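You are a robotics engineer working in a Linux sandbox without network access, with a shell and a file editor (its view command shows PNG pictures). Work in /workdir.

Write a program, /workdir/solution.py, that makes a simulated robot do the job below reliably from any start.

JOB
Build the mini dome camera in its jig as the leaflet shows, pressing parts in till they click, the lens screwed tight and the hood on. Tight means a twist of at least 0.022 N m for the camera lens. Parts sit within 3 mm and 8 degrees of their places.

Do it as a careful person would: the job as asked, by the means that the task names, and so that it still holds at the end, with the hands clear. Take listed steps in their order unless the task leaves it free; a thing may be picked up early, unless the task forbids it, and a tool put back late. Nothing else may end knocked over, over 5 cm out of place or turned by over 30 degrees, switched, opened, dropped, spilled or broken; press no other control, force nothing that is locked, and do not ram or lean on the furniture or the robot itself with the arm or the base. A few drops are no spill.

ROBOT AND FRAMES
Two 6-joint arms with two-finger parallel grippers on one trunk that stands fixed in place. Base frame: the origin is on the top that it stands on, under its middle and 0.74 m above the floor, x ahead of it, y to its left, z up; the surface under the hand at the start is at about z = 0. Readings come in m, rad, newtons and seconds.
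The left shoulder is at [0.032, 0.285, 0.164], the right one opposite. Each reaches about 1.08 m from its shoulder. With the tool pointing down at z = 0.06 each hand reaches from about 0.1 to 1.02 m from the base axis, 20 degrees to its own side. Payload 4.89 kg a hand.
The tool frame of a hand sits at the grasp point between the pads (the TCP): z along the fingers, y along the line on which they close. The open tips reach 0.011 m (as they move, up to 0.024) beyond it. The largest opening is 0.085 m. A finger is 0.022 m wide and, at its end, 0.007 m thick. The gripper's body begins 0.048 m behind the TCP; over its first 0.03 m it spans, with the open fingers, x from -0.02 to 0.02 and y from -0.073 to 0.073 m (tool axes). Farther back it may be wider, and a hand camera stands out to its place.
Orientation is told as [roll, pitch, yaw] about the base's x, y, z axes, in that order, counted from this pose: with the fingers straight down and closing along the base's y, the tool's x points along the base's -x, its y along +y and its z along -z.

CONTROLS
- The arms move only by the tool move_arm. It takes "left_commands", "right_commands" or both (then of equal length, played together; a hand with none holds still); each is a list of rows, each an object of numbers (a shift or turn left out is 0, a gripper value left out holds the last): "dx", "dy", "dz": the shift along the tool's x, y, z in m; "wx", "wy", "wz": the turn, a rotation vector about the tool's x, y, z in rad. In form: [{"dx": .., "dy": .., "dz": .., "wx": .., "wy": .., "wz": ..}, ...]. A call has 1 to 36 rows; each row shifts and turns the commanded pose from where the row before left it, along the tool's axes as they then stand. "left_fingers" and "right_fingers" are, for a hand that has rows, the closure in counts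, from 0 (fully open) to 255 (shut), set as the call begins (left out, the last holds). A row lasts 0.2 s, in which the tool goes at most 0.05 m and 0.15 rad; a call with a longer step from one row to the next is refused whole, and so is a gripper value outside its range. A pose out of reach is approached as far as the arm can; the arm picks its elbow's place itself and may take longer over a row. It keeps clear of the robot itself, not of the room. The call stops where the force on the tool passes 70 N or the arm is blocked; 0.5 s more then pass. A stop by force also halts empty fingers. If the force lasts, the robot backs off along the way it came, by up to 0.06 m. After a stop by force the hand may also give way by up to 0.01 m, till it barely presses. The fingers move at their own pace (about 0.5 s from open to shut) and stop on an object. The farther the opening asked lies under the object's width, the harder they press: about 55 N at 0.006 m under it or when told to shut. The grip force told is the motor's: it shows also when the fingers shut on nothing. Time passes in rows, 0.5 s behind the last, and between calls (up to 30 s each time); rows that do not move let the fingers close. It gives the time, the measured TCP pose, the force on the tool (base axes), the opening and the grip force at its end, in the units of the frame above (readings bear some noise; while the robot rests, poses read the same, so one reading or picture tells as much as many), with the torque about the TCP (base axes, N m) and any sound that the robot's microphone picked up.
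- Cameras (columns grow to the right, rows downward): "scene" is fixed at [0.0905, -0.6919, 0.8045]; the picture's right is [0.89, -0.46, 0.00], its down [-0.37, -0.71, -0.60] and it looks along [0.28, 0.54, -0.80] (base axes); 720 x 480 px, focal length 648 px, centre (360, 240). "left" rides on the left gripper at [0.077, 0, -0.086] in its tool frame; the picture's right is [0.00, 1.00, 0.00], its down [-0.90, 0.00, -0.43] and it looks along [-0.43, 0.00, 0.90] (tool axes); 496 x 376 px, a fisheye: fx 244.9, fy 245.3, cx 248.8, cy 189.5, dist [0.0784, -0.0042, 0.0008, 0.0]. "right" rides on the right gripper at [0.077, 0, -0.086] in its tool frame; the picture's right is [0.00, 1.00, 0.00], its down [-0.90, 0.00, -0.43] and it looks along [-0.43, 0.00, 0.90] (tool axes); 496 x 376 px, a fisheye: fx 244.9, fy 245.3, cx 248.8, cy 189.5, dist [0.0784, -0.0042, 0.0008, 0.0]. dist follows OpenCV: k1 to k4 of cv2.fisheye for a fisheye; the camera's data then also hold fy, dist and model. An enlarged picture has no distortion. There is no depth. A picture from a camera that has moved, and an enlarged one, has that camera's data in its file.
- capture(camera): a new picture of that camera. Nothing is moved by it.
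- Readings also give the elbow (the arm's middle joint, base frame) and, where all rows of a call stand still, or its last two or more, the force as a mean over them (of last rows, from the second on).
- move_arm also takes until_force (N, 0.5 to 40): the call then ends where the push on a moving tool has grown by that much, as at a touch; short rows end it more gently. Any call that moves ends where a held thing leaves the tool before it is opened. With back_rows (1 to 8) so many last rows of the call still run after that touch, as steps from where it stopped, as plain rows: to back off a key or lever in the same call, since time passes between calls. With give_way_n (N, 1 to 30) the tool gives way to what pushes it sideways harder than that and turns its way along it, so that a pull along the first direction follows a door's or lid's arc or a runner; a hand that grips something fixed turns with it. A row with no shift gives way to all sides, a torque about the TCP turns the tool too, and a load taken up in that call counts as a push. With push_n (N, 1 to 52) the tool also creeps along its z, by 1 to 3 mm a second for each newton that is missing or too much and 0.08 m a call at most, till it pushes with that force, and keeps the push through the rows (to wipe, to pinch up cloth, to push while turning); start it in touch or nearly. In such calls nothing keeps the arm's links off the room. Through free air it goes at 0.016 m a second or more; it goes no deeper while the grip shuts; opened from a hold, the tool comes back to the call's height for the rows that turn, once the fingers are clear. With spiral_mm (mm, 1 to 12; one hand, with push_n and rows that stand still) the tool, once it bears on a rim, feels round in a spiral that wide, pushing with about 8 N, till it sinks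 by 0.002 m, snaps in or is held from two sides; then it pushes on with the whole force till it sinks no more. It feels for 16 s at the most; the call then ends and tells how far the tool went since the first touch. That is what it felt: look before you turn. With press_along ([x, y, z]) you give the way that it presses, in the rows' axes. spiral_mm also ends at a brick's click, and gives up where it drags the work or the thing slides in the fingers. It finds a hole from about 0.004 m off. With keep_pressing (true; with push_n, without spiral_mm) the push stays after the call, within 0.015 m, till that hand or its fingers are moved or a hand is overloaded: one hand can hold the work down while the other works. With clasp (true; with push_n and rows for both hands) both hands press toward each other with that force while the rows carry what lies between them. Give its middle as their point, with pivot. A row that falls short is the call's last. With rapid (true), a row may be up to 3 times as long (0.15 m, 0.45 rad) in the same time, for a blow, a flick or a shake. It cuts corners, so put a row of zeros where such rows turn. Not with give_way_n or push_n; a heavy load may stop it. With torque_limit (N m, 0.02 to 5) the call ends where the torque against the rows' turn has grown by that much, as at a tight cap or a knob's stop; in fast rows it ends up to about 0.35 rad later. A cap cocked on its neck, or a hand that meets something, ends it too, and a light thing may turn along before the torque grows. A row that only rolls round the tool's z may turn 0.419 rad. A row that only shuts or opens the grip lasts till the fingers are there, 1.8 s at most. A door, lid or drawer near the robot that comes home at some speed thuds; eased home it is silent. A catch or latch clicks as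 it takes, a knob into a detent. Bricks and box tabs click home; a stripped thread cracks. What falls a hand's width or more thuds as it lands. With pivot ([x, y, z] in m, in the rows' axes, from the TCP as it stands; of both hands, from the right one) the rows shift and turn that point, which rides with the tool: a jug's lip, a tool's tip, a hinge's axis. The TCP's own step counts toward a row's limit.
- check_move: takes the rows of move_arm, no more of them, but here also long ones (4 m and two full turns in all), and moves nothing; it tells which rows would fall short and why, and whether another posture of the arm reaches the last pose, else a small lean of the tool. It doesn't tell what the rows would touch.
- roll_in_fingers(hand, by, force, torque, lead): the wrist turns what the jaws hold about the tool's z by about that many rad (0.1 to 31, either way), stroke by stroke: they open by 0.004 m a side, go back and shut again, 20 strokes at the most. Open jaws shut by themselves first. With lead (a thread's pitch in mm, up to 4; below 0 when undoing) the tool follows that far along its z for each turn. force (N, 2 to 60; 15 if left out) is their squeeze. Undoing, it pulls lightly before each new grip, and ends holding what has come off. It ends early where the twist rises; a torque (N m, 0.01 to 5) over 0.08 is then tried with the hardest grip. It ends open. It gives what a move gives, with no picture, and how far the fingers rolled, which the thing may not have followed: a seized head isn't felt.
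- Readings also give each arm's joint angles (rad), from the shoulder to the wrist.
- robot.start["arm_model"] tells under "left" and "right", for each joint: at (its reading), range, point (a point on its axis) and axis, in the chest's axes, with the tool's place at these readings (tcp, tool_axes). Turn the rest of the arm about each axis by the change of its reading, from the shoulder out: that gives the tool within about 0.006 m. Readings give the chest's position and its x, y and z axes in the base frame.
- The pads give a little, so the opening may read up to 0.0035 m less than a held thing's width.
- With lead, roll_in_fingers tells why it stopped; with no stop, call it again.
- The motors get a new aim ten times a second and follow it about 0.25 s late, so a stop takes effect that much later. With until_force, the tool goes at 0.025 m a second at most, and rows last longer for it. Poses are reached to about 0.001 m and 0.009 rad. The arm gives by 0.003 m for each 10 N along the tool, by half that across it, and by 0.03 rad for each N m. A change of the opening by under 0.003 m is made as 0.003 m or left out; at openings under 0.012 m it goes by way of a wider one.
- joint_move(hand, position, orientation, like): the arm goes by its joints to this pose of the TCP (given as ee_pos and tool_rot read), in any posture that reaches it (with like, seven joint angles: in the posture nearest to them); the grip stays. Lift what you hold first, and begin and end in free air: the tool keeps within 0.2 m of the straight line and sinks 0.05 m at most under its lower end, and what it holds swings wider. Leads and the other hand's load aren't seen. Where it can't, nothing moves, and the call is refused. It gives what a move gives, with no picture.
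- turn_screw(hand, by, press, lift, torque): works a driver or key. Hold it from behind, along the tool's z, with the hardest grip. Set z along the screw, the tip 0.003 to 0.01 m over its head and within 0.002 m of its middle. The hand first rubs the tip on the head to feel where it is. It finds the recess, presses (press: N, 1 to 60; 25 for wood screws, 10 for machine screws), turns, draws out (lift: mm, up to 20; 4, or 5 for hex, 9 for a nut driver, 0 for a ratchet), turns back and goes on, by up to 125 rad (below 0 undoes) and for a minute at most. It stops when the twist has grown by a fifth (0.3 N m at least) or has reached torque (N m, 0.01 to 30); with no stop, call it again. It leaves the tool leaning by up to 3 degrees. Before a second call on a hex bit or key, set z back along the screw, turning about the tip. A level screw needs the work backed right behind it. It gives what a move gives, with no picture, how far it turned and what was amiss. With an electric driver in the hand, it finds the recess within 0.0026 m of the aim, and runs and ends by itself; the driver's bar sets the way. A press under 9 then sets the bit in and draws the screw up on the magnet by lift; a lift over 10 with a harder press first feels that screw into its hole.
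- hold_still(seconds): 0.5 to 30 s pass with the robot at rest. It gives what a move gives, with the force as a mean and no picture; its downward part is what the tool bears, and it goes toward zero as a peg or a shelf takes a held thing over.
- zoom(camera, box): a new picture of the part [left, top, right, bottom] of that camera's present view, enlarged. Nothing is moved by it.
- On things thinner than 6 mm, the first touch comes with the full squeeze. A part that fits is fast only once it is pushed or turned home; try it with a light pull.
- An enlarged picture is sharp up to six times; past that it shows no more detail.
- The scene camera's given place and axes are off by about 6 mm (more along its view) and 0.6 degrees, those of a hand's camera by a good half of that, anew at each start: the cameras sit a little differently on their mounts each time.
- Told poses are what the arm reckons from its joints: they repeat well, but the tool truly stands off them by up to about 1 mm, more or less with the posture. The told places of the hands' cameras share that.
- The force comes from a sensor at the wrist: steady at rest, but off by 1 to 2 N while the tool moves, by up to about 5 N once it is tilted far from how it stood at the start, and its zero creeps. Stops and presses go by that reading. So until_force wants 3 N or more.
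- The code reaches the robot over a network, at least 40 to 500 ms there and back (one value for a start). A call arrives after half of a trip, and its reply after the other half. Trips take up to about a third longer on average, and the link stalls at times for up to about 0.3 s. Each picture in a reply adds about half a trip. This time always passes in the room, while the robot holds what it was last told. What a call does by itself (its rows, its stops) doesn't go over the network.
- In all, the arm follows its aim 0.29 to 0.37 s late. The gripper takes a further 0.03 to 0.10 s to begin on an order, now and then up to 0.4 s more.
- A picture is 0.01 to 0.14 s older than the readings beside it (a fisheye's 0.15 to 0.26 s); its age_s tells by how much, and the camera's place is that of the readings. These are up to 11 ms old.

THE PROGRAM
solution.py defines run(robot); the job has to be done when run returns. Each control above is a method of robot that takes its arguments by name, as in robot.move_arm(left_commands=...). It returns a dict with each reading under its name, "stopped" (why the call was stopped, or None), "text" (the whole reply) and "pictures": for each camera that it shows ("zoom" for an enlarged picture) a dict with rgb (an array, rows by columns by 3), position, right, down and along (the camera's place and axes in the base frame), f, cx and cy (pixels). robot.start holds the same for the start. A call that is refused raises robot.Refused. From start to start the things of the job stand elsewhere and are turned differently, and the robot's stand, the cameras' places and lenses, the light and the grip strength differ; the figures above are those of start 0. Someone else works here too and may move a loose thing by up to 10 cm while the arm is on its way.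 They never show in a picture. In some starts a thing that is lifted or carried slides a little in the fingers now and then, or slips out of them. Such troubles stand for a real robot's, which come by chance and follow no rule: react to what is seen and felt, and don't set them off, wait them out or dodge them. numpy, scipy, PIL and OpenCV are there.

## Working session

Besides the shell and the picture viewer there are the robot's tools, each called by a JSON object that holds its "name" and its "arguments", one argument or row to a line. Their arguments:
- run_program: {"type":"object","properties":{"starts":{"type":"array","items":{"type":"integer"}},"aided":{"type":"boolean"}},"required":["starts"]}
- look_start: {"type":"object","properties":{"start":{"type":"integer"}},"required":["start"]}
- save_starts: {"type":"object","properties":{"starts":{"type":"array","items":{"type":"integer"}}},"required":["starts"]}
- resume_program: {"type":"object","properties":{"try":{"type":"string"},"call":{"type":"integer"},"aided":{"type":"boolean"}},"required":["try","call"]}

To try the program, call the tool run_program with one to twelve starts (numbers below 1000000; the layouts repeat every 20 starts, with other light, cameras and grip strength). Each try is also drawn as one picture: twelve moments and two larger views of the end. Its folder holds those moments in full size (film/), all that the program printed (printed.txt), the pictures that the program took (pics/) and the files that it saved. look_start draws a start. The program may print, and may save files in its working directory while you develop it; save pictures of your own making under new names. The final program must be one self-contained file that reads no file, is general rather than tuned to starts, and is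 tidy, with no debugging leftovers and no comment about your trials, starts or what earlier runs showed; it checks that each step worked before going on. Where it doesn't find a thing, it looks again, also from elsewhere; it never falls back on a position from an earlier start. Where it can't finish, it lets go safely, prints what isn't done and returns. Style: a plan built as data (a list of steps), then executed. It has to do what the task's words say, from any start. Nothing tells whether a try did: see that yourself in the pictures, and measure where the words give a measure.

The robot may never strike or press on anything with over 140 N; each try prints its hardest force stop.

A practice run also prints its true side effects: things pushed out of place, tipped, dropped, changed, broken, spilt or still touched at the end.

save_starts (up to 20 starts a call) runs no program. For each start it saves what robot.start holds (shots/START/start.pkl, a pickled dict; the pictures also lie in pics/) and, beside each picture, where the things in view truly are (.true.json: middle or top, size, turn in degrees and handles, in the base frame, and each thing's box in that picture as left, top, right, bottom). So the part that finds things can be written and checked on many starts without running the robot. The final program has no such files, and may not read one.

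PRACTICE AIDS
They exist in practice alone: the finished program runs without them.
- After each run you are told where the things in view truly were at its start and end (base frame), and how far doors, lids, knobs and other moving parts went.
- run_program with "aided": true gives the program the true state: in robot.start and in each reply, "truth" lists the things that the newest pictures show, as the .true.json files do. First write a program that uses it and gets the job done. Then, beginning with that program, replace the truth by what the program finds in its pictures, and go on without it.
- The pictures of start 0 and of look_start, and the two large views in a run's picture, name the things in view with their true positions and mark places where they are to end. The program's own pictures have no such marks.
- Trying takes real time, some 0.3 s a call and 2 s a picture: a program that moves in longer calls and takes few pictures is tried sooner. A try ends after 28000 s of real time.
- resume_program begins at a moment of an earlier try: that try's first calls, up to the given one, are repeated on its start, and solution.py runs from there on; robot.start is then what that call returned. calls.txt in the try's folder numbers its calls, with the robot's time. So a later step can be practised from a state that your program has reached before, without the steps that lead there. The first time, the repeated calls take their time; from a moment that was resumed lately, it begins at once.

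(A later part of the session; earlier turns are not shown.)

```bash
cd /workdir/dev; cat a_geometry.py b_kit.py
```

```text
"""Builds the mini dome camera in its jig, as its leaflet shows."""
from dataclasses import dataclass
from functools import cache, cached_property
from itertools import product

import cv2
import numpy as np
from numpy.lib.stride_tricks import sliding_window_view
from scipy.optimize import least_squares
from scipy.spatial import ConvexHull, cKDTree
from scipy.spatial.transform import Rotation

MM = 0.001
X, Y, Z = np.eye(3)


# ---------------------------------------------------------------- poses (4 x 4 matrices)

def turn(vector):
    return Rotation.from_rotvec(vector).as_matrix()


def pose(position=(0, 0, 0), rotation=np.eye(3)):
    result = np.eye(4)
    result[:3, :3], result[:3, 3] = rotation, position
    return result


def spin(angle, axis=Z):
    return pose(rotation=turn(angle * np.asarray(axis)))


def inverse(a):
    return pose(-a[:3, :3].T @ a[:3, 3], a[:3, :3].T)


def apply(a, points):
    return np.asarray(points) @ a[:3, :3].T + a[:3, 3]


def unit(v):
    return v / (np.linalg.norm(v, axis=-1, keepdims=True) + 1e-12)


def turn_between(a, b):
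    """The rotation vector, in base axes, that turns pose a into pose b."""
    return Rotation.from_matrix(b[:3, :3] @ a[:3, :3].T).as_rotvec()


def distance(a, b):
    return float(np.linalg.norm(a[:3, 3] - b[:3, 3]))


def angle_between(u, v):
    return float(np.arccos(np.clip(unit(u) @ unit(v), -1, 1)))


def shortest_turn(u, v):
    """The rotation matrix that takes direction u to direction v the shortest way."""
    axis = np.cross(u, v)
    if np.linalg.norm(axis) < 1e-9:
        axis = np.cross(u, X if abs(u[0]) < 0.9 else Y)
    return turn(unit(axis) * angle_between(u, v))


def nudged(a, step):
    """Pose a, shifted by step[:3] and turned about its own origin by step[3:], in base axes."""
    return pose(a[:3, 3] + step[:3], turn(step[3:]) @ a[:3, :3])


def shifted(a, offset):
    return pose(a[:3, 3] + offset, a[:3, :3])


# ---------------------------------------------------------------- shapes (drawn in mm)

def circle(radius, z, at=(0, 0), count=48):
    angles = np.arange(count) * 2 * np.pi / count
    return np.stack([at[0] + radius * np.cos(angles), at[1] + radius * np.sin(angles), np.full(count, z)], 1)


def rectangle(length, width, z, at=(0, 0)):
    corners = np.array([[1, 1], [-1, 1], [-1, -1], [1, -1]]) * [length / 2, width / 2] + at
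    return np.c_[corners, np.full(4, z)]


def loft(loops, paint, place=np.eye(4)):
    """A solid skinned over loops that run up its outside; paint names one colour, or one a band."""
    paints = [paint] * len(loops) if isinstance(paint, str) else paint
    return apply(place, np.array(loops, float)) * MM, paints


def lathe(profile, paint, at=(0, 0), count=48, place=np.eye(4)):
    return loft([circle(r, z, at, count) for r, z in profile], paint, place)


def block(length, width, low, high, paint, at=(0, 0), place=np.eye(4)):
    sizes = [(0, 0, low), (length, width, low), (length, width, high), (0, 0, high)]
    return loft([rectangle(*size, at) for size in sizes], paint, place)


def rod(radius, low, high, paint, at=(0, 0), count=24, place=np.eye(4)):
    return lathe([(0, low), (radius, low), (radius, high), (0, high)], paint, at, count, place)


def tube(outer, inner, low, high, paint, at=(0, 0), count=48):
    return lathe([(inner, low), (outer, low), (outer, high), (inner, high)], paint, at, count)


def frame(outer, inner, low, high, paint, at=(0, 0)):
    sizes = [(*inner, low), (*outer, low), (*outer, high), (*inner, high)]
    return loft([rectangle(*size, at) for size in sizes], paint)


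class Shape:
    """Solids as four-sided faces, with the edges between them and a cloud of surface points."""

    def __init__(self, *solids):
        quads, paints, edges, sides = [], [], [], []
        for loops, paint in solids:
            onward = np.roll(loops, -1, 1)
            above = np.roll(loops, -1, 0)
            number = len(paints) + np.arange(loops.size // 3).reshape(loops.shape[:2])
            quads.append(np.stack([loops, onward, np.roll(onward, -1, 0), above], 2).reshape(-1, 4, 3))
            paints += list(np.repeat(paint, loops.shape[1]))
            for end, axis in ((onward, 0), (above, 1)):
                edges.append(np.stack([loops, end], 2).reshape(-1, 2, 3))
                sides.append(np.stack([number, np.roll(number, 1, axis)], 2).reshape(-1, 2))
        quads, paints, edges, sides = np.vstack(quads), np.array(paints), np.vstack(edges), np.vstack(sides)
        normals = np.cross(quads[:, 2] - quads[:, 0], quads[:, 3] - quads[:, 1])
        areas = np.linalg.norm(normals, axis=1) / 2
        real = areas > 1e-11
        keep = real[sides].all(1) & (np.linalg.norm(edges[:, 1] - edges[:, 0], axis=1) > 1e-6)
        self.edges, self.sides = edges[keep], (np.cumsum(real) - 1)[sides[keep]]
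        self.quads, self.paints, self.areas, self.normals = quads[real], paints[real], areas[real], unit(normals[real])
        one, other = self.sides.T
        self.crease = ((self.normals[one] * self.normals[other]).sum(1) < 0.8) | (self.paints[one] != self.paints[other])
        corners = self.quads.reshape(-1, 3)
        self.middle = (corners.min(0) + corners.max(0)) / 2
        self.radius = np.linalg.norm(corners - self.middle, axis=1).max()
        self.corners = np.unique(corners.round(5), axis=0)

    def scatter(self, count):
        """Evenly strewn surface points, and the face that each lies on."""
        order = np.arange(count) + 0.5
        faces = np.searchsorted(np.cumsum(self.areas), order / count * self.areas.sum())
        u, v = (order * 0.7548777 % 1)[:, None], (order * 0.5698403 % 1)[:, None]
        a, b, c, d = self.quads[faces].transpose(1, 0, 2)
        return (a + u * (b - a)) * (1 - v) + (d + u * (c - d)) * v, faces

    def cloud(self, spacing=1.5 * MM):
        points = np.vstack([self.corners, self.scatter(int(2 * self.areas.sum() / spacing ** 2))[0]])
        return points[np.unique(np.round(points / spacing), axis=0, return_index=True)[1]]

    def faces_toward(self, place, eye):
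        local = apply(inverse(place), eye)
        return ((local - self.quads[:, 0]) * self.normals).sum(1) > 0


def in_sight(points, eye, bodies):
    """Which of the points the eye sees past the bodies, given as (shape, pose) pairs."""
    seen = np.ones(len(points), bool)
    rays = unit(points - eye).astype(np.float32)
    ranges = np.linalg.norm(points - eye, axis=1)
    for shape, place in bodies:
        middle = apply(place, shape.middle) - eye
        near = np.flatnonzero(seen & (np.linalg.norm(np.cross(rays, middle), axis=1) < shape.radius))
        if not len(near):
            continue
        front = shape.faces_toward(place, eye)
        quads = apply(place, shape.quads[front]) - eye
        normals = shape.normals[front] @ place[:3, :3].T
        walls = unit(np.cross(quads, np.roll(quads, -1, 1))).astype(np.float32)
        within = rays[near] @ walls[:, 0].T <= 1e-6
        for side in (1, 2, 3):
            within &= rays[near] @ walls[:, side].T <= 1e-6
        ray, face = np.nonzero(within)
        ray = near[ray]
        slope = np.minimum((rays[ray] * normals[face]).sum(1), -1e-6)
        depth = (quads[face, 0] * normals[face]).sum(1) / slope
        seen[ray[(ranges[ray] - depth) * -slope > 0.12 * MM]] = False
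    return seen


def outline(shape, place, eye, spacing):
    """Points, in the shape's frame, along its creases and its silhouette, with their directions."""
    front = shape.faces_toward(place, eye)[shape.sides]
    edges = shape.edges[(front[:, 0] != front[:, 1]) | (shape.crease & front.any(1))]
    spans = edges[:, 1] - edges[:, 0]
    sight = unit(apply(inverse(place), eye) - edges[:, 0])
    lengths = np.linalg.norm(np.cross(spans, sight), axis=1)
    ends = np.cumsum(lengths)
    marks = np.arange(spacing / 2, ends[-1], spacing)
    which = np.searchsorted(ends, marks)
    share = (ends[which] - marks) / lengths[which]
    return edges[which, 1] - share[:, None] * spans[which], unit(spans[which])


# ---------------------------------------------------------------- the kit (mm; each part stands on z = 0 as it is fitted)

def can(radius, height, paint):
    profile = [(0, 0), (radius - 0.7, 0), (radius, 0.7), (radius, height - 0.5), (radius - 0.5, height), (0, height)]
    return lathe(profile, paint, count=24)


def tab_and_gland():
    return block(7.3, 11.7, 14, 17.7, "white", (-40, 0)), rod(3.8, 45, 63.6, "dark", place=pose(5 * Z, turn(np.pi / 2 * Y)))


def draw_base():
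    dish = [(0, 0), (49.9, 0), (49.9, 9.9), (45.8, 9.9), (45.8, 16.5), (45, 18), (43.2, 18), (42, 14.3), (0, 14.3)]
    post = [(0, 14), (9, 14), (9, 25.1), (8, 26.1), (6, 26.1), (6, 30.1), (4.9, 31), (0, 31)]
    return Shape(tube(55.9, 50.5, 0, 6.1, "cream"), lathe(dish, "white"), lathe(post, "metal", count=24), *tab_and_gland())


def draw_circuit_board():
    angles = np.radians(np.r_[np.linspace(-168.5, 168.5, 46), 176, -176])
    round_about = np.c_[np.cos(angles), np.sin(angles)]
    rim = np.vstack([41.5 * round_about[:-2], [(-35.2, 6.8), (-35.2, -6.8)]])
    hole = 9.4 * round_about
    plate = [np.c_[loop, np.full(48, z)] for loop, z in ((hole, 0), (rim, 0), (rim, 1.9), (hole, 1.9))]
    slot = [(18.8, 6.6, 1.9), (23, 11, 1.9), (23, 11, 6.9), (20.4, 7.7, 6.9), (18.8, 6.6, 6.1)]
    chips = [(-21, 0, 12, 12), (-19, 18, 10, 6), (4, 17, 8, 4), (18, 6, 5, 8), (18, -18, 8, 10), (0, -17, 5, 5),
             (-20, -17, 6, 8)]
    return Shape(loft(plate, "green"), loft([rectangle(*size, (0, -34)) for size in slot], "cream"),
                 tube(8.5, 6.4, 1.9, 5.9, "cream", (0, 32.9), 24), tube(6.5, 4.4, 1.9, 5.9, "cream", (23.3, 23.3), 24),
                 block(12, 15.8, 1.9, 13.9, "metal", (33.1, 0)),
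                 *(block(length, width, 1.9, 2.8, "dark", (x, y)) for x, y, length, width in chips))


def draw_power_module():
    return Shape(block(18, 5.8, 0, 6.3, "dark"), block(19.8, 5.8, 6.3, 17.1, "blue"), block(10.2, 6.4, 8.1, 15.1, "dark"))


def draw_pan_ring():
    solids = [tube(27.1, 6.3, 0, 6, "dark", count=24)]
    for y in (-21.5, 21.5):
        solids.append(block(13.9, 3, 6, 22.2, "dark", (0, y)))
        for side in (-1, 1):
            levels = [(0, 22.2, 5.15), (3.6, 22.2, 5.15), (3.6, 29.3, 5.15), (2.1, 30.9, 5.9), (0, 30.9, 5.9)]
            solids.append(loft([rectangle(size, 3 * (size > 0), z, (side * x, y)) for size, z, x in levels], "dark"))
    return Shape(*solids)


def draw_eyeball():
    ball = [circle(18.9 * np.cos(a), 19.9 + 18.9 * np.sin(a)) for a in np.linspace(-1.134, 0.491, 9)]
    square = 9 * circle(1, 0) / np.abs(circle(1, 0)).max(1, keepdims=True)
    loops = [circle(0, 0), circle(8, 0), *ball, square + 28.8 * Z, square + 21.8 * Z, circle(0, 21.8)]
    return Shape(loft(loops, "dark"), *(rod(3, 17, 23.3, "metal", count=16, place=pose(19.85 * Z, turn(angle * X)))
                                        for angle in (-np.pi / 2, np.pi / 2)))


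def draw_lamp():
    bead = [(0, 4), *((1.75 * np.cos(a), 4.8 + 1.75 * np.sin(a)) for a in np.linspace(-0.47, np.pi / 2, 5))]
    diodes = [lathe(bead, "red", at[:2], 12) for at in circle(12.65, 0, count=12)]
    return Shape(tube(16, 7.95, 0, 4, "red"), *diodes)


def draw_lens():
    profile = [(0, 0), (4.4, 0), (5.3, 0.8), (5.3, 6.1), (8.5, 6.1), (8.5, 15.6), (4.5, 15.6), (0, 15.6)]
    return Shape(lathe(profile, ["dark"] * 6 + ["glass"] * 2, count=24))


def draw_hood():
    shoulder = [(38.4 + 11.5 * np.cos(a), 20.6 + 11.5 * np.sin(a)) for a in np.linspace(0, 1.1, 4)]
    bubble = [(29.5 * np.cos(a), 47.9 + 29.5 * np.sin(a)) for a in np.linspace(0, np.pi / 2, 7)]
    profile = [(46.5, 0), (49.9, 0), *shoulder, (30.6, 38), (29.5, 37.7), *bubble, (0, 40), (28, 36), (46.5, 22)]
    return Shape(lathe(profile, ["white"] * 6 + ["dark"] + ["glass"] * 9 + ["white"] * 2))


def draw_stands():
    """What is fixed to the kit board, in the frame of the base."""
    holders = [(10, 6.8, 15, 175), (8, 4.7, 15, 235), (8.5, 5.5, 170, -145), (16, 12.4, 10, -210)]
    return Shape(rod(23.8, 0, 10, "cream", (125, 150)), rod(8.2, 10, 12.8, "cream", (125, 150)),
                 rod(11.5, 0, 10, "cream", (105, -180)), frame((26, 13.6), (19.5, 7.6), 0, 4, "cream", (15, 115)),
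                 *(block(108, 6, 0, 8, "cream", (125, y)) for y in (260, 310)),
                 *(tube(outer, inner, 0, 4, "cream", (x, y), 24) for outer, inner, x, y in holders))


@dataclass(frozen=True)
class Pinch:
    """Where the pads can meet a part (mm): between which faces, and how far the tips go past the middle."""
    middle: tuple
    closing: tuple
    width: float
    depth: float


class Part:
    """A part of the kit; symmetry counts the turns about z that leave it the same (0: it is round)."""

    def __init__(self, name, shape, paint, symmetry, seat, pinches=(), either_way_up=False):
        self.name, self.shape, self.paint, self.symmetry, self.pinches = name, shape, paint, symmetry, pinches
        self.seat = pose(MM * np.array(seat))
        self.cloud = shape.cloud()
        self.attitudes = [down for down in self.ways_to_rest() if not either_way_up or down[2] < 0.9]

    def spins(self, steps=24):
        count = self.symmetry or steps
        return [spin(2 * np.pi * number / count) for number in range(count)]

    def ways_to_rest(self):
        """The directions, in the part's frame, that can point down as it rests; upright comes first."""
        faces = ConvexHull(self.shape.corners).equations
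        weight = self.shape.scatter(500)[0].mean(0)
        feet = weight - faces[:, :3] * (faces @ np.r_[weight, 1])[:, None]
        steady = faces[(np.c_[feet, np.ones(len(feet))] @ faces.T).max(1) < 0.1 * MM]
        heights, found = -steady @ np.r_[weight, 1], [-Z]
        for down in steady[np.argsort(heights), :3][np.sort(heights) < 3.6 * heights.min()]:
            if max((turned[:3, :3] @ down @ np.transpose(found)).max() for turned in self.spins()) < np.cos(0.4):
                found.append(down if self.symmetry else np.array([np.hypot(*down[:2]), 0, down[2]]))
        return found


BASE = Part("base", draw_base(), "pale", 1, (0, 0, 0))
RING = Part("sealing ring", Shape(tube(49.85, 46.4, 0, 2.9, "orange")), "orange", 0, (0, 0, 9.9),
            [Pinch((0, 47.5, 1.45), Y, 4.8, 2)], either_way_up=True)
CIRCUIT_BOARD = Part("circuit board", draw_circuit_board(), "green", 1, (0, 0, 14.3),
                     [Pinch((33.1, 0, 10), X, 12, 4.5), Pinch((33.1, 0, 10), Y, 15.8, 3.5)])
MICROPHONE = Part("microphone", Shape(can(3.9, 14, "gold"), rod(3.3, 14, 14.15, "dark", count=12)), "gold", 0,
                  (23.3, 23.3, 16.2), [Pinch((0, 0, 11), Y, 7.9, 3.2), Pinch((0, 0, 3), Y, 7.9, 3.2)])
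SPEAKER = Part("speaker", Shape(can(5.9, 13.2, "dark")), "dark", 0, (0, 32.9, 16.2),
               [Pinch((0, 0, 10.2), Y, 11.9, 3.5), Pinch((0, 0, 2.5), Y, 11.9, 3.2)], either_way_up=True)
POWER_MODULE = Part("power module", draw_power_module(), "blue", 2, (0, -34, 16.2),
                    [Pinch((0, 0, 12.5), Y, 6.4, 4), Pinch((0, 0, 2), X, 18, 2.2), Pinch((0, 0, 3), Y, 6.4, 3)])
PAN_RING = Part("pan ring", draw_pan_ring(), "dark", 2, (0, 0, 26.1),
                [Pinch((0, 0, 18), Y, 46, 8), Pinch((0, 0, 3), X, 54.2, 2.2)])
EYEBALL = Part("eyeball", draw_eyeball(), "dark", 2, (0, 0, 32), [Pinch((0, 0, 19.9), X, 37.8, 7), Pinch((0, 0, 19.9), Y, 46.6, 5)])
SENSOR = Part("image sensor", Shape(block(17, 17, 0, 5.5, "dark"), tube(7.5, 5.85, 5.5, 16.9, "dark", count=24)),
              "dark", 4, (0, 0, 54.8), [Pinch((0, 0, 13.5), Y, 15, 4), Pinch((0, 0, 2.7), Y, 17, 2.2)])
LAMP = Part("lamp ring", draw_lamp(), "red", 12, (0, 0, 60.8), [Pinch((0, 0, 2.2), Y, 32, 1.5)])
LENS = Part("lens", draw_lens(), "dark", 0, (0, 0, 64.6), [Pinch((0, 0, 12), Y, 17, 4), Pinch((0, 0, 2.8), Y, 10.6, 2.6)])
LINER = Part("liner", Shape(tube(26.8, 24.8, 0, 26.8, "dark")), "dark", 0, (0, 0, 32.1),
             [Pinch((0, 0, 20), Y, 53.6, 8), Pinch((0, 0, 5), Y, 53.6, 4)], either_way_up=True)
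HOOD = Part("hood", draw_hood(), "pale", 0, (0, 0, 12.8), [Pinch((0, 0, 47.5), Y, 59, 6.5)])
LOOK_ALIKES = ([CIRCUIT_BOARD], [RING], [HOOD], [LAMP], [MICROPHONE], [POWER_MODULE], [LINER, PAN_RING, EYEBALL],
               [SENSOR, LENS, SPEAKER])
BASE_MARKS = Shape(*tab_and_gland())
KIT_BOARD = Shape(block(300, 720, -8, 0, "board", (60, 0)))
STANDS = draw_stands()
LEAFLET = Shape(block(305, 420, -0.5, 0, "white", (152.5, 0), pose(3.8 * Z, turn(-np.pi / 3 * Y))))
BOARD_TOP = 8 * MM
```

```bash
cd /workdir/dev; cat c_view.py
```

```text
# ---------------------------------------------------------------- pictures and fitting shapes to them

# Colours as log(red / green), log(blue / green) and log(brightness), each against the kit board's: mean, then spread.
COLOURS = {
    "board": ((0.00, 0.00, 0.00), (0.04, 0.04, 0.35)),
    "pale": ((0.17, -0.18, 0.15), (0.05, 0.07, 0.40)),
    "dark": ((0.11, -0.08, -1.00), (0.07, 0.08, 0.42)),
    "blue": ((-0.10, 0.24, -0.50), (0.10, 0.11, 0.40)),
    "gold": ((0.34, -0.80, -0.45), (0.10, 0.28, 0.50)),
    "green": ((-0.40, -0.48, -0.70), (0.22, 0.16, 0.45)),
    "orange": ((0.74, -0.56, -0.35), (0.14, 0.18, 0.45)),
    "red": ((0.65, -0.12, -0.45), (0.24, 0.08, 0.45)),
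}
LOOKS = {"white": "pale", "cream": "pale", "metal": "pale", "glass": "dark"}


def board_colour(pictures):
    """The kit board's colour as one camera shows it: the bluest large area in its pictures."""
    pixels = np.vstack([cv2.blur(rgb, (7, 7))[::4, ::4].reshape(-1, 3) for rgb in pictures]) + 6.0
    blueness = pixels[:, 2] / pixels[:, 1]
    return np.median(pixels[blueness > np.percentile(blueness, 96) * 0.975], axis=0)


def sample(image, pixels):
    """The image's values at pixel positions, given as an array (rows, columns, 2)."""
    pixels = pixels.astype(np.float32) - 0.5
    return cv2.remap(image, pixels[..., 0], pixels[..., 1], cv2.INTER_LINEAR, borderMode=cv2.BORDER_REPLICATE)


def cut_out(maps, corner, size):
    """A window of the maps, with zeros where it lies outside them."""
    window = np.zeros((len(maps), *size[::-1]), np.float32)
    low, high = np.clip([corner, corner + size], 0, maps.shape[:0:-1])
    if (high > low).all():
        (left, top), (right, bottom) = low - corner, high - corner
        window[:, top:bottom, left:right] = maps[:, low[1]:high[1], low[0]:high[0]]
    return window


def camera_pose(picture):
    axes = np.transpose([picture["right"], picture["down"], picture["along"]])
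    return pose(picture["position"], Rotation.from_matrix(axes).as_matrix())


class View:
    """An enlarged picture of a hand camera, with the bodies that stood in its way."""

    def __init__(self, picture, mount, bodies=(), board_colour=None):
        self.told = camera_pose(picture)
        self.camera = self.told @ mount
        self.focal, self.centre = picture["f"], np.array([picture["cx"], picture["cy"]])
        self.rgb = np.ascontiguousarray(picture["rgb"])
        self.size = np.array(self.rgb.shape[1::-1])
        self.bodies, self.board_colour, self.reduced = list(bodies), board_colour, {}
        self.tone = cv2.GaussianBlur(np.sqrt(self.rgb.astype(np.float32) + 4), (0, 0), 1.0)
        self.grain = float(np.median(np.linalg.norm(np.diff(self.tone, axis=0), axis=2))) + 0.004

    @property
    def eye(self):
        return self.camera[:3, 3]

    def project(self, points, camera=None):
        local = apply(inverse(self.camera if camera is None else camera), points)
        return self.centre + self.focal * local[..., :2] / local[..., 2:]

    def on_level(self, pixels, z):
        """Where the rays through these pixels meet the level z."""
        flat = (np.asarray(pixels, float) - self.centre) / self.focal
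        rays = np.concatenate([flat, np.ones_like(flat[..., :1])], -1) @ self.camera[:3, :3].T
        return self.eye + rays * (z - self.eye[2]) / rays[..., 2:]

    def covers(self, pixels, margin=3):
        return ((pixels > margin) & (pixels < self.size - margin)).all(-1)

    def sees(self, point, margin=0):
        return self.pixel_size(point) > 0 and bool(self.covers(self.project(point), margin))

    def pixel_size(self, point):
        return float((point - self.eye) @ self.camera[:3, 2]) / self.focal

    @cached_property
    def colour_maps(self):
        """For each colour, how likely each pixel is to have it."""
        logs = np.log((cv2.GaussianBlur(self.rgb.astype(np.float32), (0, 0), 1.0) + 6) / np.float32(self.board_colour))
        hue = np.stack([logs[..., 0] - logs[..., 1], logs[..., 2] - logs[..., 1], logs.mean(2)])
        odds = np.array([(1 + (((hue - mean[:, None, None]) / spread[:, None, None]) ** 2).sum(0) / 8) ** -5.5 / spread.prod()
                         for mean, spread in np.float32(list(COLOURS.values()))])
        return odds / odds.sum(0)

    def clues(self, shrink):
        """Shrunk maps of edges in eight directions and of the colours: above zero for, below zero against."""
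        if shrink not in self.reduced:
            def shrunk(image):
                return cv2.resize(image, None, fx=1 / shrink, fy=1 / shrink, interpolation=cv2.INTER_AREA)

            across, down = (cv2.Sobel(shrunk(self.tone), -1, *order) / 8 for order in ((1, 0), (0, 1)))
            cosine, sine = (across ** 2 - down ** 2).sum(2), 2 * (across * down).sum(2)
            power, near = np.hypot(cosine, sine) + 1e-9, np.ones((3, 3))
            ridges = power / (power + (4 * self.grain) ** 2 * shrink) * power / cv2.dilate(power, near)
            facing = [np.maximum(0, cosine * np.cos(a) + sine * np.sin(a)) / power for a in np.arange(8) * np.pi / 4]
            edges = [cv2.GaussianBlur(cv2.dilate(np.float32(ridges * each ** 2), near), (0, 0), 1.0) for each in facing]
            self.reduced[shrink] = np.array([*edges, *map(shrunk, self.colour_maps)]) - np.float32(0.3)
        return self.reduced[shrink]

    def patches(self, colour, z, size):
        """The middle, on the level z, and the length of each patch that has a colour, in shade or under glare too."""
        maps = dict(zip(COLOURS, self.colour_maps))
        masks = [cv2.morphologyEx(maps[colour], cv2.MORPH_CLOSE, np.ones((5, 5))) > 0.5]
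        masks += [maps["board"] < 0.5] * (colour in ("dark", "pale"))
        if colour == "dark":
            span = int(1.2 * size / self.pixel_size(self.on_level(self.centre, z)))
            masks.append(cv2.morphologyEx(np.log(self.tone.mean(2)), cv2.MORPH_BLACKHAT, np.ones((span, span))) > 0.17)
        for mask in masks:
            mask = cv2.morphologyEx(np.uint8(mask), cv2.MORPH_OPEN, np.ones((3, 3)))
            for border in cv2.findContours(mask, cv2.RETR_LIST, cv2.CHAIN_APPROX_SIMPLE)[0]:
                middle, radius = cv2.minEnclosingCircle(border)
                if -cv2.contourArea(border, True) > (0.1 if colour == "orange" else 0.7) * radius ** 2:
                    point = self.on_level(middle, z)
                    yield point, 2 * radius * self.pixel_size(point)

    def spill(self, shape, place, colour):
        """How much of a colour shows just outside a shape, where there should be none."""
        rim = cv2.convexHull(np.float32(self.project(apply(place, shape.corners))))[:, 0]
        rim = np.vstack([rim, (rim + np.roll(rim, 1, 0)) / 2])
        middle = (rim.min(0) + rim.max(0)) / 2
        return float(sample(self.colour_maps[list(COLOURS).index(colour)], (middle + 1.3 * (rim - middle))[None]).mean())

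    def faces_of(self, shape, place, count, others=()):
        """Pixels of visible surface points, their colours, and weights that add up to the share that nothing hides."""
        points, faces = shape.scatter(count)
        points, keep = apply(place, points), shape.faces_toward(place, self.eye)[faces]
        keep[keep] = in_sight(points[keep], self.eye, [(shape, place)])
        colours = np.array([list(COLOURS).index(LOOKS.get(paint, paint)) for paint in shape.paints[faces[keep]]], int)
        weights = np.bincount(colours)[colours] ** -0.5
        free = in_sight(points[keep], self.eye, [*self.bodies, *others])
        return self.project(points[keep][free]), colours[free], weights[free] / (weights.sum() + 1e-9)

    def evidence(self, shape, place, offsets, others=()):
        """How far the picture speaks for the shape lying at each of the offsets from a place."""
        middle = apply(place, shape.middle) if shape.radius < 0.1 else self.on_level(self.centre, place[2, 3])
        size = min(shape.radius, 55 * MM)
        shrink = max(1.0, round(size / self.pixel_size(middle) / 15) / 2)
        _, pixels, normals = self.edges_of(shape, place, 50 * shape.radius / size, others, margin=-200)
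        dots, colours, weights = self.faces_of(shape, place, 200, others)
        layers = np.r_[np.round(np.arctan2(normals[:, 1], normals[:, 0]) * 8 / np.pi).astype(int) % 8, 8 + colours]
        weights = np.r_[np.full(len(pixels), 0.6 * weights.sum() / (len(pixels) + 5)), 0.4 * weights].astype(np.float32)
        spots = (np.clip(np.vstack([pixels, dots]), -200, self.size + 200) // shrink).astype(int)
        shifts = np.round((self.project(middle + offsets) - self.project(middle)) / shrink).astype(int)
        if not len(spots):
            return np.zeros(len(offsets))
        corner, window = spots.min(0) + shifts.min(0), np.ptp(shifts, axis=0) + 1
        maps = cut_out(self.clues(shrink), corner, np.ptp(spots, axis=0) + window)
        spots, shifts = spots - spots.min(0), shifts - shifts.min(0)
        total = np.tensordot(weights, sliding_window_view(maps, window[::-1], (1, 2))[layers, spots[:, 1], spots[:, 0]], 1)
        return total[shifts[:, 1], shifts[:, 0]]

    def edges_of(self, shape, place, count, others=(), margin=3):
        """Visible outline points of a shape (its own frame), their pixels and their normals there."""
        points, directions = outline(shape, place, self.eye, 2 * np.pi * shape.radius / count)
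        world = apply(place, points)
        pixels = self.project(world)
        keep = self.covers(pixels, margin)
        keep[keep] = in_sight(world[keep], self.eye, [*self.bodies, *others, (shape, place)])
        along = unit(self.project(apply(place, points + 1e-4 * directions)) - pixels)
        return points[keep], pixels[keep], along[keep][:, ::-1] * [1, -1]

    def nearest_edges(self, pixels, normals, reach):
        """For each outline point: how far along its normal the picture has an edge, and how clear it is."""
        steps = np.arange(-np.ceil(reach) - 2, np.ceil(reach) + 2.1, 0.5)
        line = pixels[:, None] + steps[:, None] * normals[:, None]
        aside = (normals[:, ::-1] * [1.5, -1.5])[:, None]
        tones = (sample(self.tone, line - aside) + sample(self.tone, line) + sample(self.tone, line + aside)) / 3
        slope = np.linalg.norm(tones[:, 2:] - tones[:, :-2], axis=2)
        before, here, after = slope[:, :-2], slope[:, 1:-1], slope[:, 2:]
        offsets = steps[2:-2]
        clearness = here ** 2 / (here ** 2 + (4 * self.grain) ** 2)
        merit = ((here >= before) & (here > after)) * clearness * here ** 0.4 * np.exp(-(offsets / reach) ** 2)
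        best = np.arange(len(pixels)), merit.argmax(1)
        bend = np.minimum(before[best] - 2 * here[best] + after[best], -1e-9)
        found = offsets[best[1]] + np.clip(0.25 * (before[best] - after[best]) / bend, -0.5, 0.5)
        return found, clearness[best] * (merit[best] > 0)


def adjust(shape, views, arrange, spreads, reaches, others=(), start=None, count=110):
    """Finds the values for which arrange(values) -> (pose, cameras) lays the shape on the pictures' edges.

    spreads tells how far each value is expected to lie from zero. Also gives the share of the outline that is met.
    """
    values, spreads, support = np.zeros(len(spreads)) if start is None else start, np.asarray(spreads, float), 0.0
    for reach in reaches:
        place, cameras = arrange(values)
        pairs = []
        for number, (view, camera) in enumerate(zip(views, cameras)):
            view.camera = camera
            points, pixels, normals = view.edges_of(shape, place, count, others)
            if len(points):
                found, clearness = view.nearest_edges(pixels, normals, reach)
                pairs.append((number, points, normals, (pixels * normals).sum(1) + found, clearness))
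        if not pairs:
            return values, 0.0

        def misses(trial):
            place, cameras = arrange(trial)
            return np.concatenate([(views[n].project(apply(place, points), cameras[n]) * normals).sum(1) - aim
                                   for n, points, normals, aim, _ in pairs])

        clearness = np.concatenate([pair[-1] for pair in pairs])
        miss = misses(values)
        slopes = np.stack([(misses(values + 1e-5 * row) - miss) / 1e-5 for row in np.eye(len(values))], 1)
        step = np.zeros(len(values))
        for _ in range(4):
            weights = 0.1 * clearness / (1 + ((miss + slopes @ step) / (0.3 * reach)) ** 2)
            step = -np.linalg.solve(slopes.T @ (weights[:, None] * slopes) + np.diag(spreads ** -2),
                                    slopes.T @ (weights * miss) + values / spreads ** 2)
        values = values + step
        support = float(np.mean(clearness * np.exp(-((miss + slopes @ step) / 1.5) ** 2)))
    for view, camera in zip(views, arrange(values)[1]):
        view.camera = camera
    return values, support


def refine(shape, place, views, spreads, slack, others=()):
    """The pose that fits the pictures best, from one that is off by the slack at most, and its merit from 0 to 1."""
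    centred, cameras = place @ pose(shape.middle), [view.camera for view in views]

    def arrange(values):
        return nudged(centred, values) @ pose(-shape.middle), cameras

    reach = np.clip(slack / min(view.pixel_size(centred[:3, 3]) for view in views), 3, 25)
    values, support = adjust(shape, views, arrange, spreads, np.geomspace(reach, 2, 6), others)
    place, agreement, count = arrange(values)[0], 0.0, 1e-6
    for view in views:
        dots, colours, weights = view.faces_of(shape, place, 300, others)
        inside = view.covers(dots)
        columns, rows = dots[inside].astype(int).T
        agreement += weights[inside] @ view.colour_maps[colours[inside], rows, columns]
        count += weights[inside].sum()
    return place, (0.65 * support + 0.35 * agreement / count) * min(1.0, count / 0.6)


def best(fits):
    return max(fits, key=lambda fit: fit[1], default=(None, 0.0))


def lattice(span, step, heights=(0.0,)):
    side = np.arange(-span, span + step / 2, step)
    return np.stack(np.meshgrid(side, side, heights), -1).reshape(-1, 3)


def match(shape, guesses, offsets, views, spreads, others=(), tries=3):
    """The best pose, and its merit, among guesses that may each be shifted by one of the offsets."""
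    ranked = []
    for place in guesses:
        near = [view for view in views if view.sees(apply(place, shape.middle))]
        if near:
            total = sum(view.evidence(shape, place, offsets, others) for view in near) / len(near)
            total -= np.abs(offsets[:, 2])
            ranked.append((total.max(), shifted(place, offsets[total.argmax()]), near))
    ranked.sort(key=lambda entry: -entry[0])
    slack = 0.13 * min(shape.radius, 55 * MM)
    return best(refine(shape, place, near, spreads, slack, others) for _, place, near in ranked[:tries])
```

```bash
cd /workdir/dev; cat d_arms.py e_bench.py
```

```text
# ---------------------------------------------------------------- the arms

STILL = {"dz": 0.0}
WRIST = -0.24 * Z     # in the tool's frame
ELBOW_ROOM = 0.26     # how far a wrist has to keep from the axis of either shoulder
WIDE_OPEN = 85 * MM


def tool_down(position, yaw=0.0):
    return pose(position, turn(yaw * Z) @ np.diag([-1.0, 1.0, -1.0]))


def tip_length(opening):
    """How far the fingertips reach beyond the tool's origin at an opening."""
    return MM * np.interp(opening / MM, [0, 8, 18, 35, 52, 68, 85], [24, 24.4, 24.2, 23.3, 20.6, 16.8, 11.1])


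@cache
def hand_boxes(opening):
    """The gripper as boxes (low corner, high corner) in the tool's frame."""
    side, tip = opening / 2 / MM, tip_length(opening) / MM
    finger = [((-11, side, tip - 6), (11, side + 7, tip)), ((-11, side, tip - 42), (11, side + 13, tip - 6)),
              ((-14, side + 2, tip - 62), (14, side + 31, tip - 40))]
    mirrored = [((low[0], -high[1], low[2]), (high[0], -low[1], high[2])) for low, high in finger]
    knuckles = 63 + 0.28 * side
    body = [((-20, -knuckles, -95), (20, knuckles, -46)), ((-38, -42, -260), (38, 42, -85)),
            ((-55, -30, -122), (-30, 30, -83)), ((38, -20, -135), (100, 20, -80))]
    return MM * np.array(finger + mirrored + body)


@cache
def hand_points(opening):
    """Points on the gripper's boxes, closest together on the fingertips."""
    clouds = []
    for number, (low, high) in enumerate(hand_boxes(opening)):
        spacing = 2.5 * MM if number in (0, 3) else 8 * MM if number < 6 else 25 * MM
        lines = [np.linspace(start, end, int((end - start) / spacing) + 2) for start, end in zip(low, high)]
        grid = np.stack(np.meshgrid(*lines), -1).reshape(-1, 3)
        clouds.append(grid[(np.isclose(grid, low) | np.isclose(grid, high)).sum(1) > 1])
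    return np.vstack(clouds)


class Arm:
    """One arm: its kinematics, its readings and its straight moves."""

    def __init__(self, robot, readings, side):
        self.robot, self.readings, self.side = robot, readings, side
        self.sign = 1 if side == "left" else -1
        model, real = readings["arm_model"][side], [0, 1, 3, 4, 5, 6]
        chest = pose(readings["chest position"], np.transpose(readings["chest axes"]))
        self.zero, self.limits = np.array(model["at"])[real], np.array(model["range"])[real]
        self.points = apply(chest, model["point"])[real]
        self.axes = unit(np.array(model["axis"])[real]) @ chest[:3, :3].T
        self.rest = chest @ pose(model["tcp"], Rotation.from_matrix(np.transpose(model["tool_axes"])).as_matrix())
        self.lens = readings["pictures"][side]
        self.camera_on_tool = inverse(self.tool) @ camera_pose(self.lens)
        self.shoulders = self.points[0] * np.array([[1, 1, 0], [1, -1, 0]])
        self.mount, self.board_colour = np.eye(4), None
        self.part, self.hold = None, None   # what the hand holds, and its pose in the tool's frame

    def reading(self, name):
        return np.array(self.readings[f"{self.side}_{name}"])

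    @property
    def tool(self):
        lean = Rotation.from_euler("xyz", self.reading("tool_rot")).as_matrix()
        return pose(self.reading("ee_pos"), lean @ tool_down((0, 0, 0))[:3, :3])

    @property
    def opening(self):
        return float(self.reading("grip_width"))

    @property
    def fingers(self):
        boxes = hand_boxes(self.opening)[:6] / MM
        return Shape(*(block(*(high - low)[:2], low[2], high[2], "dark", (low + high)[:2] / 2) for low, high in boxes)), self.tool

    def forward(self, joints):
        """The tool's pose, and each joint's axis and a point on it."""
        chain, axes, points = np.eye(4), [], []
        for axis, point, rotation in zip(self.axes, self.points, turn((joints - self.zero)[:, None] * self.axes)):
            axes.append(chain[:3, :3] @ axis)
            points.append(apply(chain, point))
            chain = chain @ pose(point - rotation @ point, rotation)
        return chain @ self.rest, np.array(axes), np.array(points)

    def outward(self, tool):
        """The shift that brings the wrist far enough from the shoulders."""
        spans = apply(tool, WRIST) * [1, 1, 0] - self.shoulders
        return (unit(spans) * np.maximum(0, ELBOW_ROOM - np.linalg.norm(spans, axis=1))[:, None]).sum(0)

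    def solve(self, goal, margin=0.12):
        """The joint angles that put the tool at the goal, or None where they would be near a limit."""
        joints = self.zero.copy()
        for weight in [0] * 3 + [1] * 14:
            tool, axes, points = self.forward(joints)
            swing = Rotation.from_matrix(shortest_turn(tool[:3, 2], goal[:3, 2])).as_rotvec()
            miss = np.r_[goal[:3, 3] - tool[:3, 3], weight * swing]
            if weight and np.linalg.norm(miss) < 1e-3:
                roll = turn_between(tool, goal) @ axes[5]
                joints[5] = (joints[5] + roll + np.pi) % (2 * np.pi) - np.pi
                return joints if (np.abs(joints - self.limits.mean(1)) < np.ptp(self.limits, axis=1) / 2 - margin).all() else None
            slopes = np.vstack([np.cross(axes, tool[:3, 3] - points).T, axes.T])
            step = np.linalg.solve(slopes.T @ slopes + 1e-5 * np.eye(6), slopes.T @ miss)
            joints += step / max(1.0, np.abs(step).max() / 0.6)
        return None

    def way(self, goals, stride=0.035):
        """Poses that lead straight from goal to goal, rolling the way round that the wrist allows."""
        way, wrist = [self.tool], self.reading("joint angles")[-1]
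        sense = np.sign(self.axes[5] @ self.rest[:3, 2])
        for goal in goals:
            here = way[-1]
            swing = Rotation.from_matrix(shortest_turn(here[:3, 2], goal[:3, 2])).as_rotvec()
            roll = turn_between(pose(rotation=turn(swing) @ here[:3, :3]), goal) @ goal[:3, 2]
            joints = self.solve(goal, margin=0)
            if joints is not None:
                roll += 2 * np.pi * round((sense * (joints[5] - wrist) - roll) / (2 * np.pi))
                wrist = joints[5]
            count = int(np.ceil(max(distance(here, goal) / stride, np.hypot(np.linalg.norm(swing), roll) / 0.14)))
            way += [nudged(here, share * np.r_[goal[:3, 3] - here[:3, 3], swing]) @ spin(share * roll)
                    for share in np.linspace(0, 1, count + 1)[1:]]
        return way

    def call(self, control, **arguments):
        reply = getattr(self.robot, control)(**arguments)
        self.readings.update(reply)
        return reply

    def play(self, rows, opening=None, **options):
        if opening is not None:
            options[f"{self.side}_fingers"] = int(np.clip(round(255 * (1 - opening / WIDE_OPEN)), 0, 255))
        for first in range(0, len(rows), 36):
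            reply = self.call("move_arm", **{f"{self.side}_commands": rows[first:first + 36]}, **options)
            if reply["stopped"]:
                break
        return reply

    def follow(self, way, **options):
        """Goes along the poses; tells whether the tool got to the last."""
        steps = [inverse(before) @ after for before, after in zip(way, way[1:])]
        rows = [dict(zip(("dx", "dy", "dz", "wx", "wy", "wz"), np.r_[step[:3, 3], turn_between(np.eye(4), step)].tolist()))
                for step in steps]
        reply = self.play(rows + [STILL] * 2, **options)
        return (not reply["stopped"] and distance(self.tool, way[-1]) < 8 * MM
                and np.linalg.norm(turn_between(self.tool, way[-1])) < 0.05)

    def move(self, *goals, stride=0.035, **options):
        return self.follow(self.way(goals, stride), **options)

    def settle(self, goal, within=0.45 * MM):
        """Works off what the joints lag behind."""
        for _ in range(4):
            if distance(self.tool, goal) > within or np.linalg.norm(turn_between(self.tool, goal)) > 0.008:
                self.move(goal)

    def set_opening(self, opening):
        return self.play([STILL], opening)

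    def look(self, point, radius):
        """An enlarged picture of what lies within the radius of a point."""
        ray = apply(inverse(self.tool @ self.camera_on_tool @ self.mount), point)
        off_axis = angle_between(ray, Z)
        bent = off_axis * (1 + sum(k * off_axis ** (2 * n + 2) for n, k in enumerate(self.lens["dist"])))
        middle = np.array([self.lens["cx"], self.lens["cy"]]) + self.lens["f"] * bent * unit(ray[:2])
        size = np.array(self.lens["rgb"].shape[1::-1])
        half = int(np.clip(self.lens["f"] * radius / np.linalg.norm(ray), 42, size[1] / 2 - 1))
        middle = np.clip(middle, half, size - half).astype(int)
        picture = self.robot.zoom(camera=self.side, box=np.r_[middle - half, middle + half].tolist())["pictures"]["zoom"]
        return View(picture, self.mount, [self.fingers], self.board_colour)


# ---------------------------------------------------------------- finding things

RESTING = (3 * MM, 3 * MM, 3 * MM, 0.12, 0.12, 0.2)   # how far a fit may stray from its guess
LEVEL = (3 * MM, 3 * MM, 0.3 * MM, 0.002, 0.002, 0.1)
FOUND, SURE = 0.5, 0.68                               # merits


def resting_turns(part, attitudes):
    """The different looks of a part in these attitudes, as rotation matrices."""
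    for down in attitudes:
        axial = abs(down[2]) > 0.99
        span = 2 * np.pi if not axial else 2 * np.pi / part.symmetry if part.symmetry else 0.1
        for yaw in np.arange(0, span - 0.01, np.pi / 12):
            yield turn(yaw * Z) @ shortest_turn(down, -Z)


def leaning_turns(rotation):
    return [turn(lean * way) @ rotation for lean in (0.22, 0.44) for way in circle(1, 0, count=8)]


class Bench:
    """What is known to lie where."""

    def __init__(self):
        self.places = {}
        self.fitted = [BASE]
        self.board = self.leaflet = None
        self.stands = np.empty((0, 3))

    def ground(self, points):
        """The height of the table or the kit board under the points."""
        if self.board is None:
            return np.full(np.shape(points)[:-1], BOARD_TOP)
        local = apply(inverse(self.board), points) - KIT_BOARD.middle
        return BOARD_TOP * (np.abs(local[..., :2]) < KIT_BOARD.corners.max(0)[:2] - KIT_BOARD.middle[:2] + MM).all(-1)

    def behind_leaflet(self, points, beside=5 * MM):
        """How deep the points lie in the space that the leaning leaflet takes."""
        local = apply(inverse(self.leaflet), points)
        depth = local @ np.array([np.sin(np.pi / 3), 0, -np.cos(np.pi / 3)]) + 2 * MM
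        width, top = LEAFLET.corners.max(0)[1:]
        return np.minimum(np.minimum(depth, top - local[..., 2]), width + beside - np.abs(local[..., 1]))

    def bodies(self, without=()):
        return [(part.shape, place) for part, place in self.places.items() if part not in without]

    def points(self, without=()):
        """Points on the stands and the parts."""
        return np.vstack([self.stands, *(apply(place, part.cloud) for part, place in self.places.items() if part not in without)])

    def resting(self, part, rotation, point):
        """The pose of a part that rests, turned so, with its middle over a point."""
        beneath = self.stands[np.linalg.norm(self.stands[:, :2] - point[:2], axis=1) < 0.55 * part.shape.radius]
        level = max([self.ground(point), *beneath[:, 2]])
        middle = rotation @ part.shape.middle
        return pose([*(point - middle)[:2], level - (part.shape.corners @ rotation[2]).min()], rotation)

    def level_off(self, part, place):
        """The exact resting pose where the part is close to one, else its pose as it is."""
        turns = np.array([(place @ turned)[:3, :3] for turned in part.spins(360)])
        downs = np.einsum("tij,aj->tai", turns, part.attitudes)
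        number, attitude = np.unravel_index(downs[..., 2].argmin(), downs.shape[:2])
        down, middle = downs[number, attitude], apply(place, part.shape.middle)
        rested = self.resting(part, shortest_turn(down, -Z) @ turns[number], middle)
        near = angle_between(down, -Z) < 0.1 and np.linalg.norm(apply(rested, part.shape.middle) - middle) < 2.2 * MM
        return rested if near else place @ pose(rotation=place[:3, :3].T @ turns[number])

    def lying_on(self, part):
        """The loose parts that reach over a part, so that it can't be lifted."""
        below = apply(self.places[part], part.cloud)
        plan = cKDTree(below[:, :2])
        for other, place in self.places.items():
            if other is not part and other not in self.fitted:
                above = apply(place, other.cloud)
                apart, nearest = plan.query(above[:, :2], distance_upper_bound=1.5 * MM)
                over = np.isfinite(apart)
                if over.sum() > 10 and np.mean(above[over, 2] - below[nearest[over], 2]) > 0:
                    yield other

    def taken(self, point, part):
        """Whether the leaflet, a bare stand or another known part explains what shows at a point."""
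        if self.leaflet is not None and self.behind_leaflet(point, 0) > 0:
            return True
        return any(other is not part and other.shape.radius > 0.6 * part.shape.radius
                   and np.linalg.norm((apply(place, other.cloud) - point)[:, :2], axis=1).min() < 0.2 * part.shape.radius
                   and (part, other) not in ((RING, CIRCUIT_BOARD), (CIRCUIT_BOARD, RING))
                   for other, place in self.places.items())

    def clues_to(self, part, views):
        """Points where patches of the part's colour and size show."""
        points, size = [], 2 * part.shape.radius
        least = 0.55 if part.paint == "dark" else 0.3
        for view in views:
            for colour in ("pale", "dark") if part is HOOD else [part.paint]:
                for point, length in view.patches(colour, BOARD_TOP + part.shape.middle[2], size):
                    if least * size < length < 1.35 * size and not self.taken(point, part):
                        points.append((abs(np.log(length / (0.9 * size))), point))
        chosen = []
        for _, point in sorted(points, key=lambda entry: entry[0]):
            if all(np.linalg.norm(point - other) > 0.25 * size for other in chosen):
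                chosen.append(point)
        return chosen

    def fit(self, part, views, point, thorough):
        """The part's best pose near a point, and its merit."""
        radius, others = part.shape.radius, self.bodies(without=[part])
        offsets = lattice(0.6 * radius + 3 * MM, radius / 20, np.arange(-8 * MM, 13 * MM, max(2 * MM, radius / 12)))

        def best_of(rotations):
            guesses = [self.resting(part, rotation, point) for rotation in rotations]
            place, merit = match(part.shape, guesses, offsets, views, RESTING, others)
            if place is None:
                return None, 0.0
            spill = min((view.spill(part.shape, place, part.paint) for view in views if view.sees(point)), default=0)
            return place, merit - 0.25 * spill * (part.paint == "dark") + 0.04 * min(0.0, place[2, 2])

        usual = part.attitudes[:4] if thorough or part.paint != "dark" else part.attitudes[:1]
        fits = [best_of(resting_turns(part, [down])) for down in usual]
        if thorough and best(fits)[1] < SURE:
            fits += [best_of(resting_turns(part, part.attitudes[4:]))]
        if (thorough or part is RING) and 0 < best(fits)[1] < SURE:
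            fits += [best_of(leaning_turns(best(fits)[0][:3, :3]))]
        return best(fits)

    def spot(self, parts, views, thorough):
        """Notes where each of some parts shows best; of look-alikes at one spot, the best fit gets it."""
        fits = [(*self.fit(part, views, point, thorough), part) for part in parts for point in self.clues_to(part, views)]
        for place, merit, part in sorted(fits, key=lambda fit: -fit[1]):
            if merit > FOUND and part not in self.places and not self.taken(apply(place, part.shape.middle), part):
                self.places[part] = place

    def find_base(self, views):
        """The base's pose and its merit; the gland tells how it is turned."""
        rough = best(match(BASE.shape, [self.resting(BASE, np.eye(3), point)], lattice(40 * MM, 2 * MM), views, LEVEL)
                     for point in self.clues_to(BASE, views))
        if rough[0] is None:
            return rough
        turned = [rough[0] @ spin(yaw) for yaw in np.arange(-0.56, 0.57, 0.07)]
        return best([rough, match(BASE.shape, turned, lattice(2 * MM, 2 * MM), views, LEVEL)])

    def find_fixtures(self, views):
        base = self.places[BASE]
        values, _ = adjust(KIT_BOARD, views, lambda values: (nudged(base, values), [view.camera for view in views]),
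                           LEVEL, (16, 10, 6, 3), count=500)
        self.board = nudged(base, values)
        self.stands = apply(self.board, STANDS.cloud())
        guess = self.board @ pose([240 * MM, 0, -BOARD_TOP])
        offsets = lattice(0.12, 2 * MM) @ self.board[:3, :3].T
        offsets = offsets[np.abs(offsets @ self.board[:3, 0]) < 19 * MM]
        views = [view for view in views if view.on_level(view.centre, 0)[0] > self.board[0, 3] + 0.1]
        total = sum(view.evidence(LEAFLET, guess, offsets) for view in views)
        self.leaflet = refine(LEAFLET, shifted(guess, offsets[total.argmax()]), views, LEVEL, 4 * MM)[0]


def fit_mount(views, base):
    """How a camera really sits on its hand, from its pictures of the base; also the base's pose and the fit's support."""
    spreads = np.array([5 * MM, 5 * MM, 0.05 * MM, 1e-5, 1e-5, 0.05, 3.5 * MM, 3.5 * MM, 6 * MM, 0.005, 0.005, 0.005])
    base = pose([*base[:2, 3], BOARD_TOP], turn(turn_between(np.eye(4), base) * Z))
    middle, spots = apply(base, BASE.shape.middle), []
    for view in views:
        sight = unit(view.eye - middle) * np.linalg.norm(view.eye - middle) / 0.2
        guesses = [shifted(base, nearer * MM * sight) for nearer in range(-12, 13, 3)]
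        place, _ = match(BASE.shape, guesses, lattice(22 * MM, 0.5 * MM), [view], (4 * MM,) * 3 + LEVEL[3:], tries=4)
        spots.append(apply(inverse(view.camera) @ place, BASE.shape.middle))

    def arrange(values):
        return nudged(base, values[:6]), [view.told @ nudged(np.eye(4), values[6:]) for view in views]

    def misses(values):
        place, cameras = arrange(values)
        expected = np.array([apply(inverse(camera) @ place, BASE.shape.middle) for camera in cameras])
        ranges = np.linalg.norm(expected, axis=1) - np.linalg.norm(spots, axis=1)
        return np.r_[np.ravel(unit(expected) - unit(np.array(spots))) / 0.002, ranges / (1.5 * MM), values / spreads]

    rough = least_squares(misses, np.zeros(12), x_scale=spreads, loss="soft_l1").x
    values, support = adjust(BASE.shape, views, arrange, spreads, (5, 4, 3, 3, 2, 2), start=rough, count=150)
    base, cameras = arrange(values)
    yaw, _ = adjust(BASE_MARKS, views, lambda yaw: (base @ spin(yaw[0]), cameras), [0.1], (16, 12, 8, 5, 3, 2),
                    [(BASE.shape, base)], count=400)
    return nudged(np.eye(4), values[6:]), base @ spin(yaw[0]), support
```

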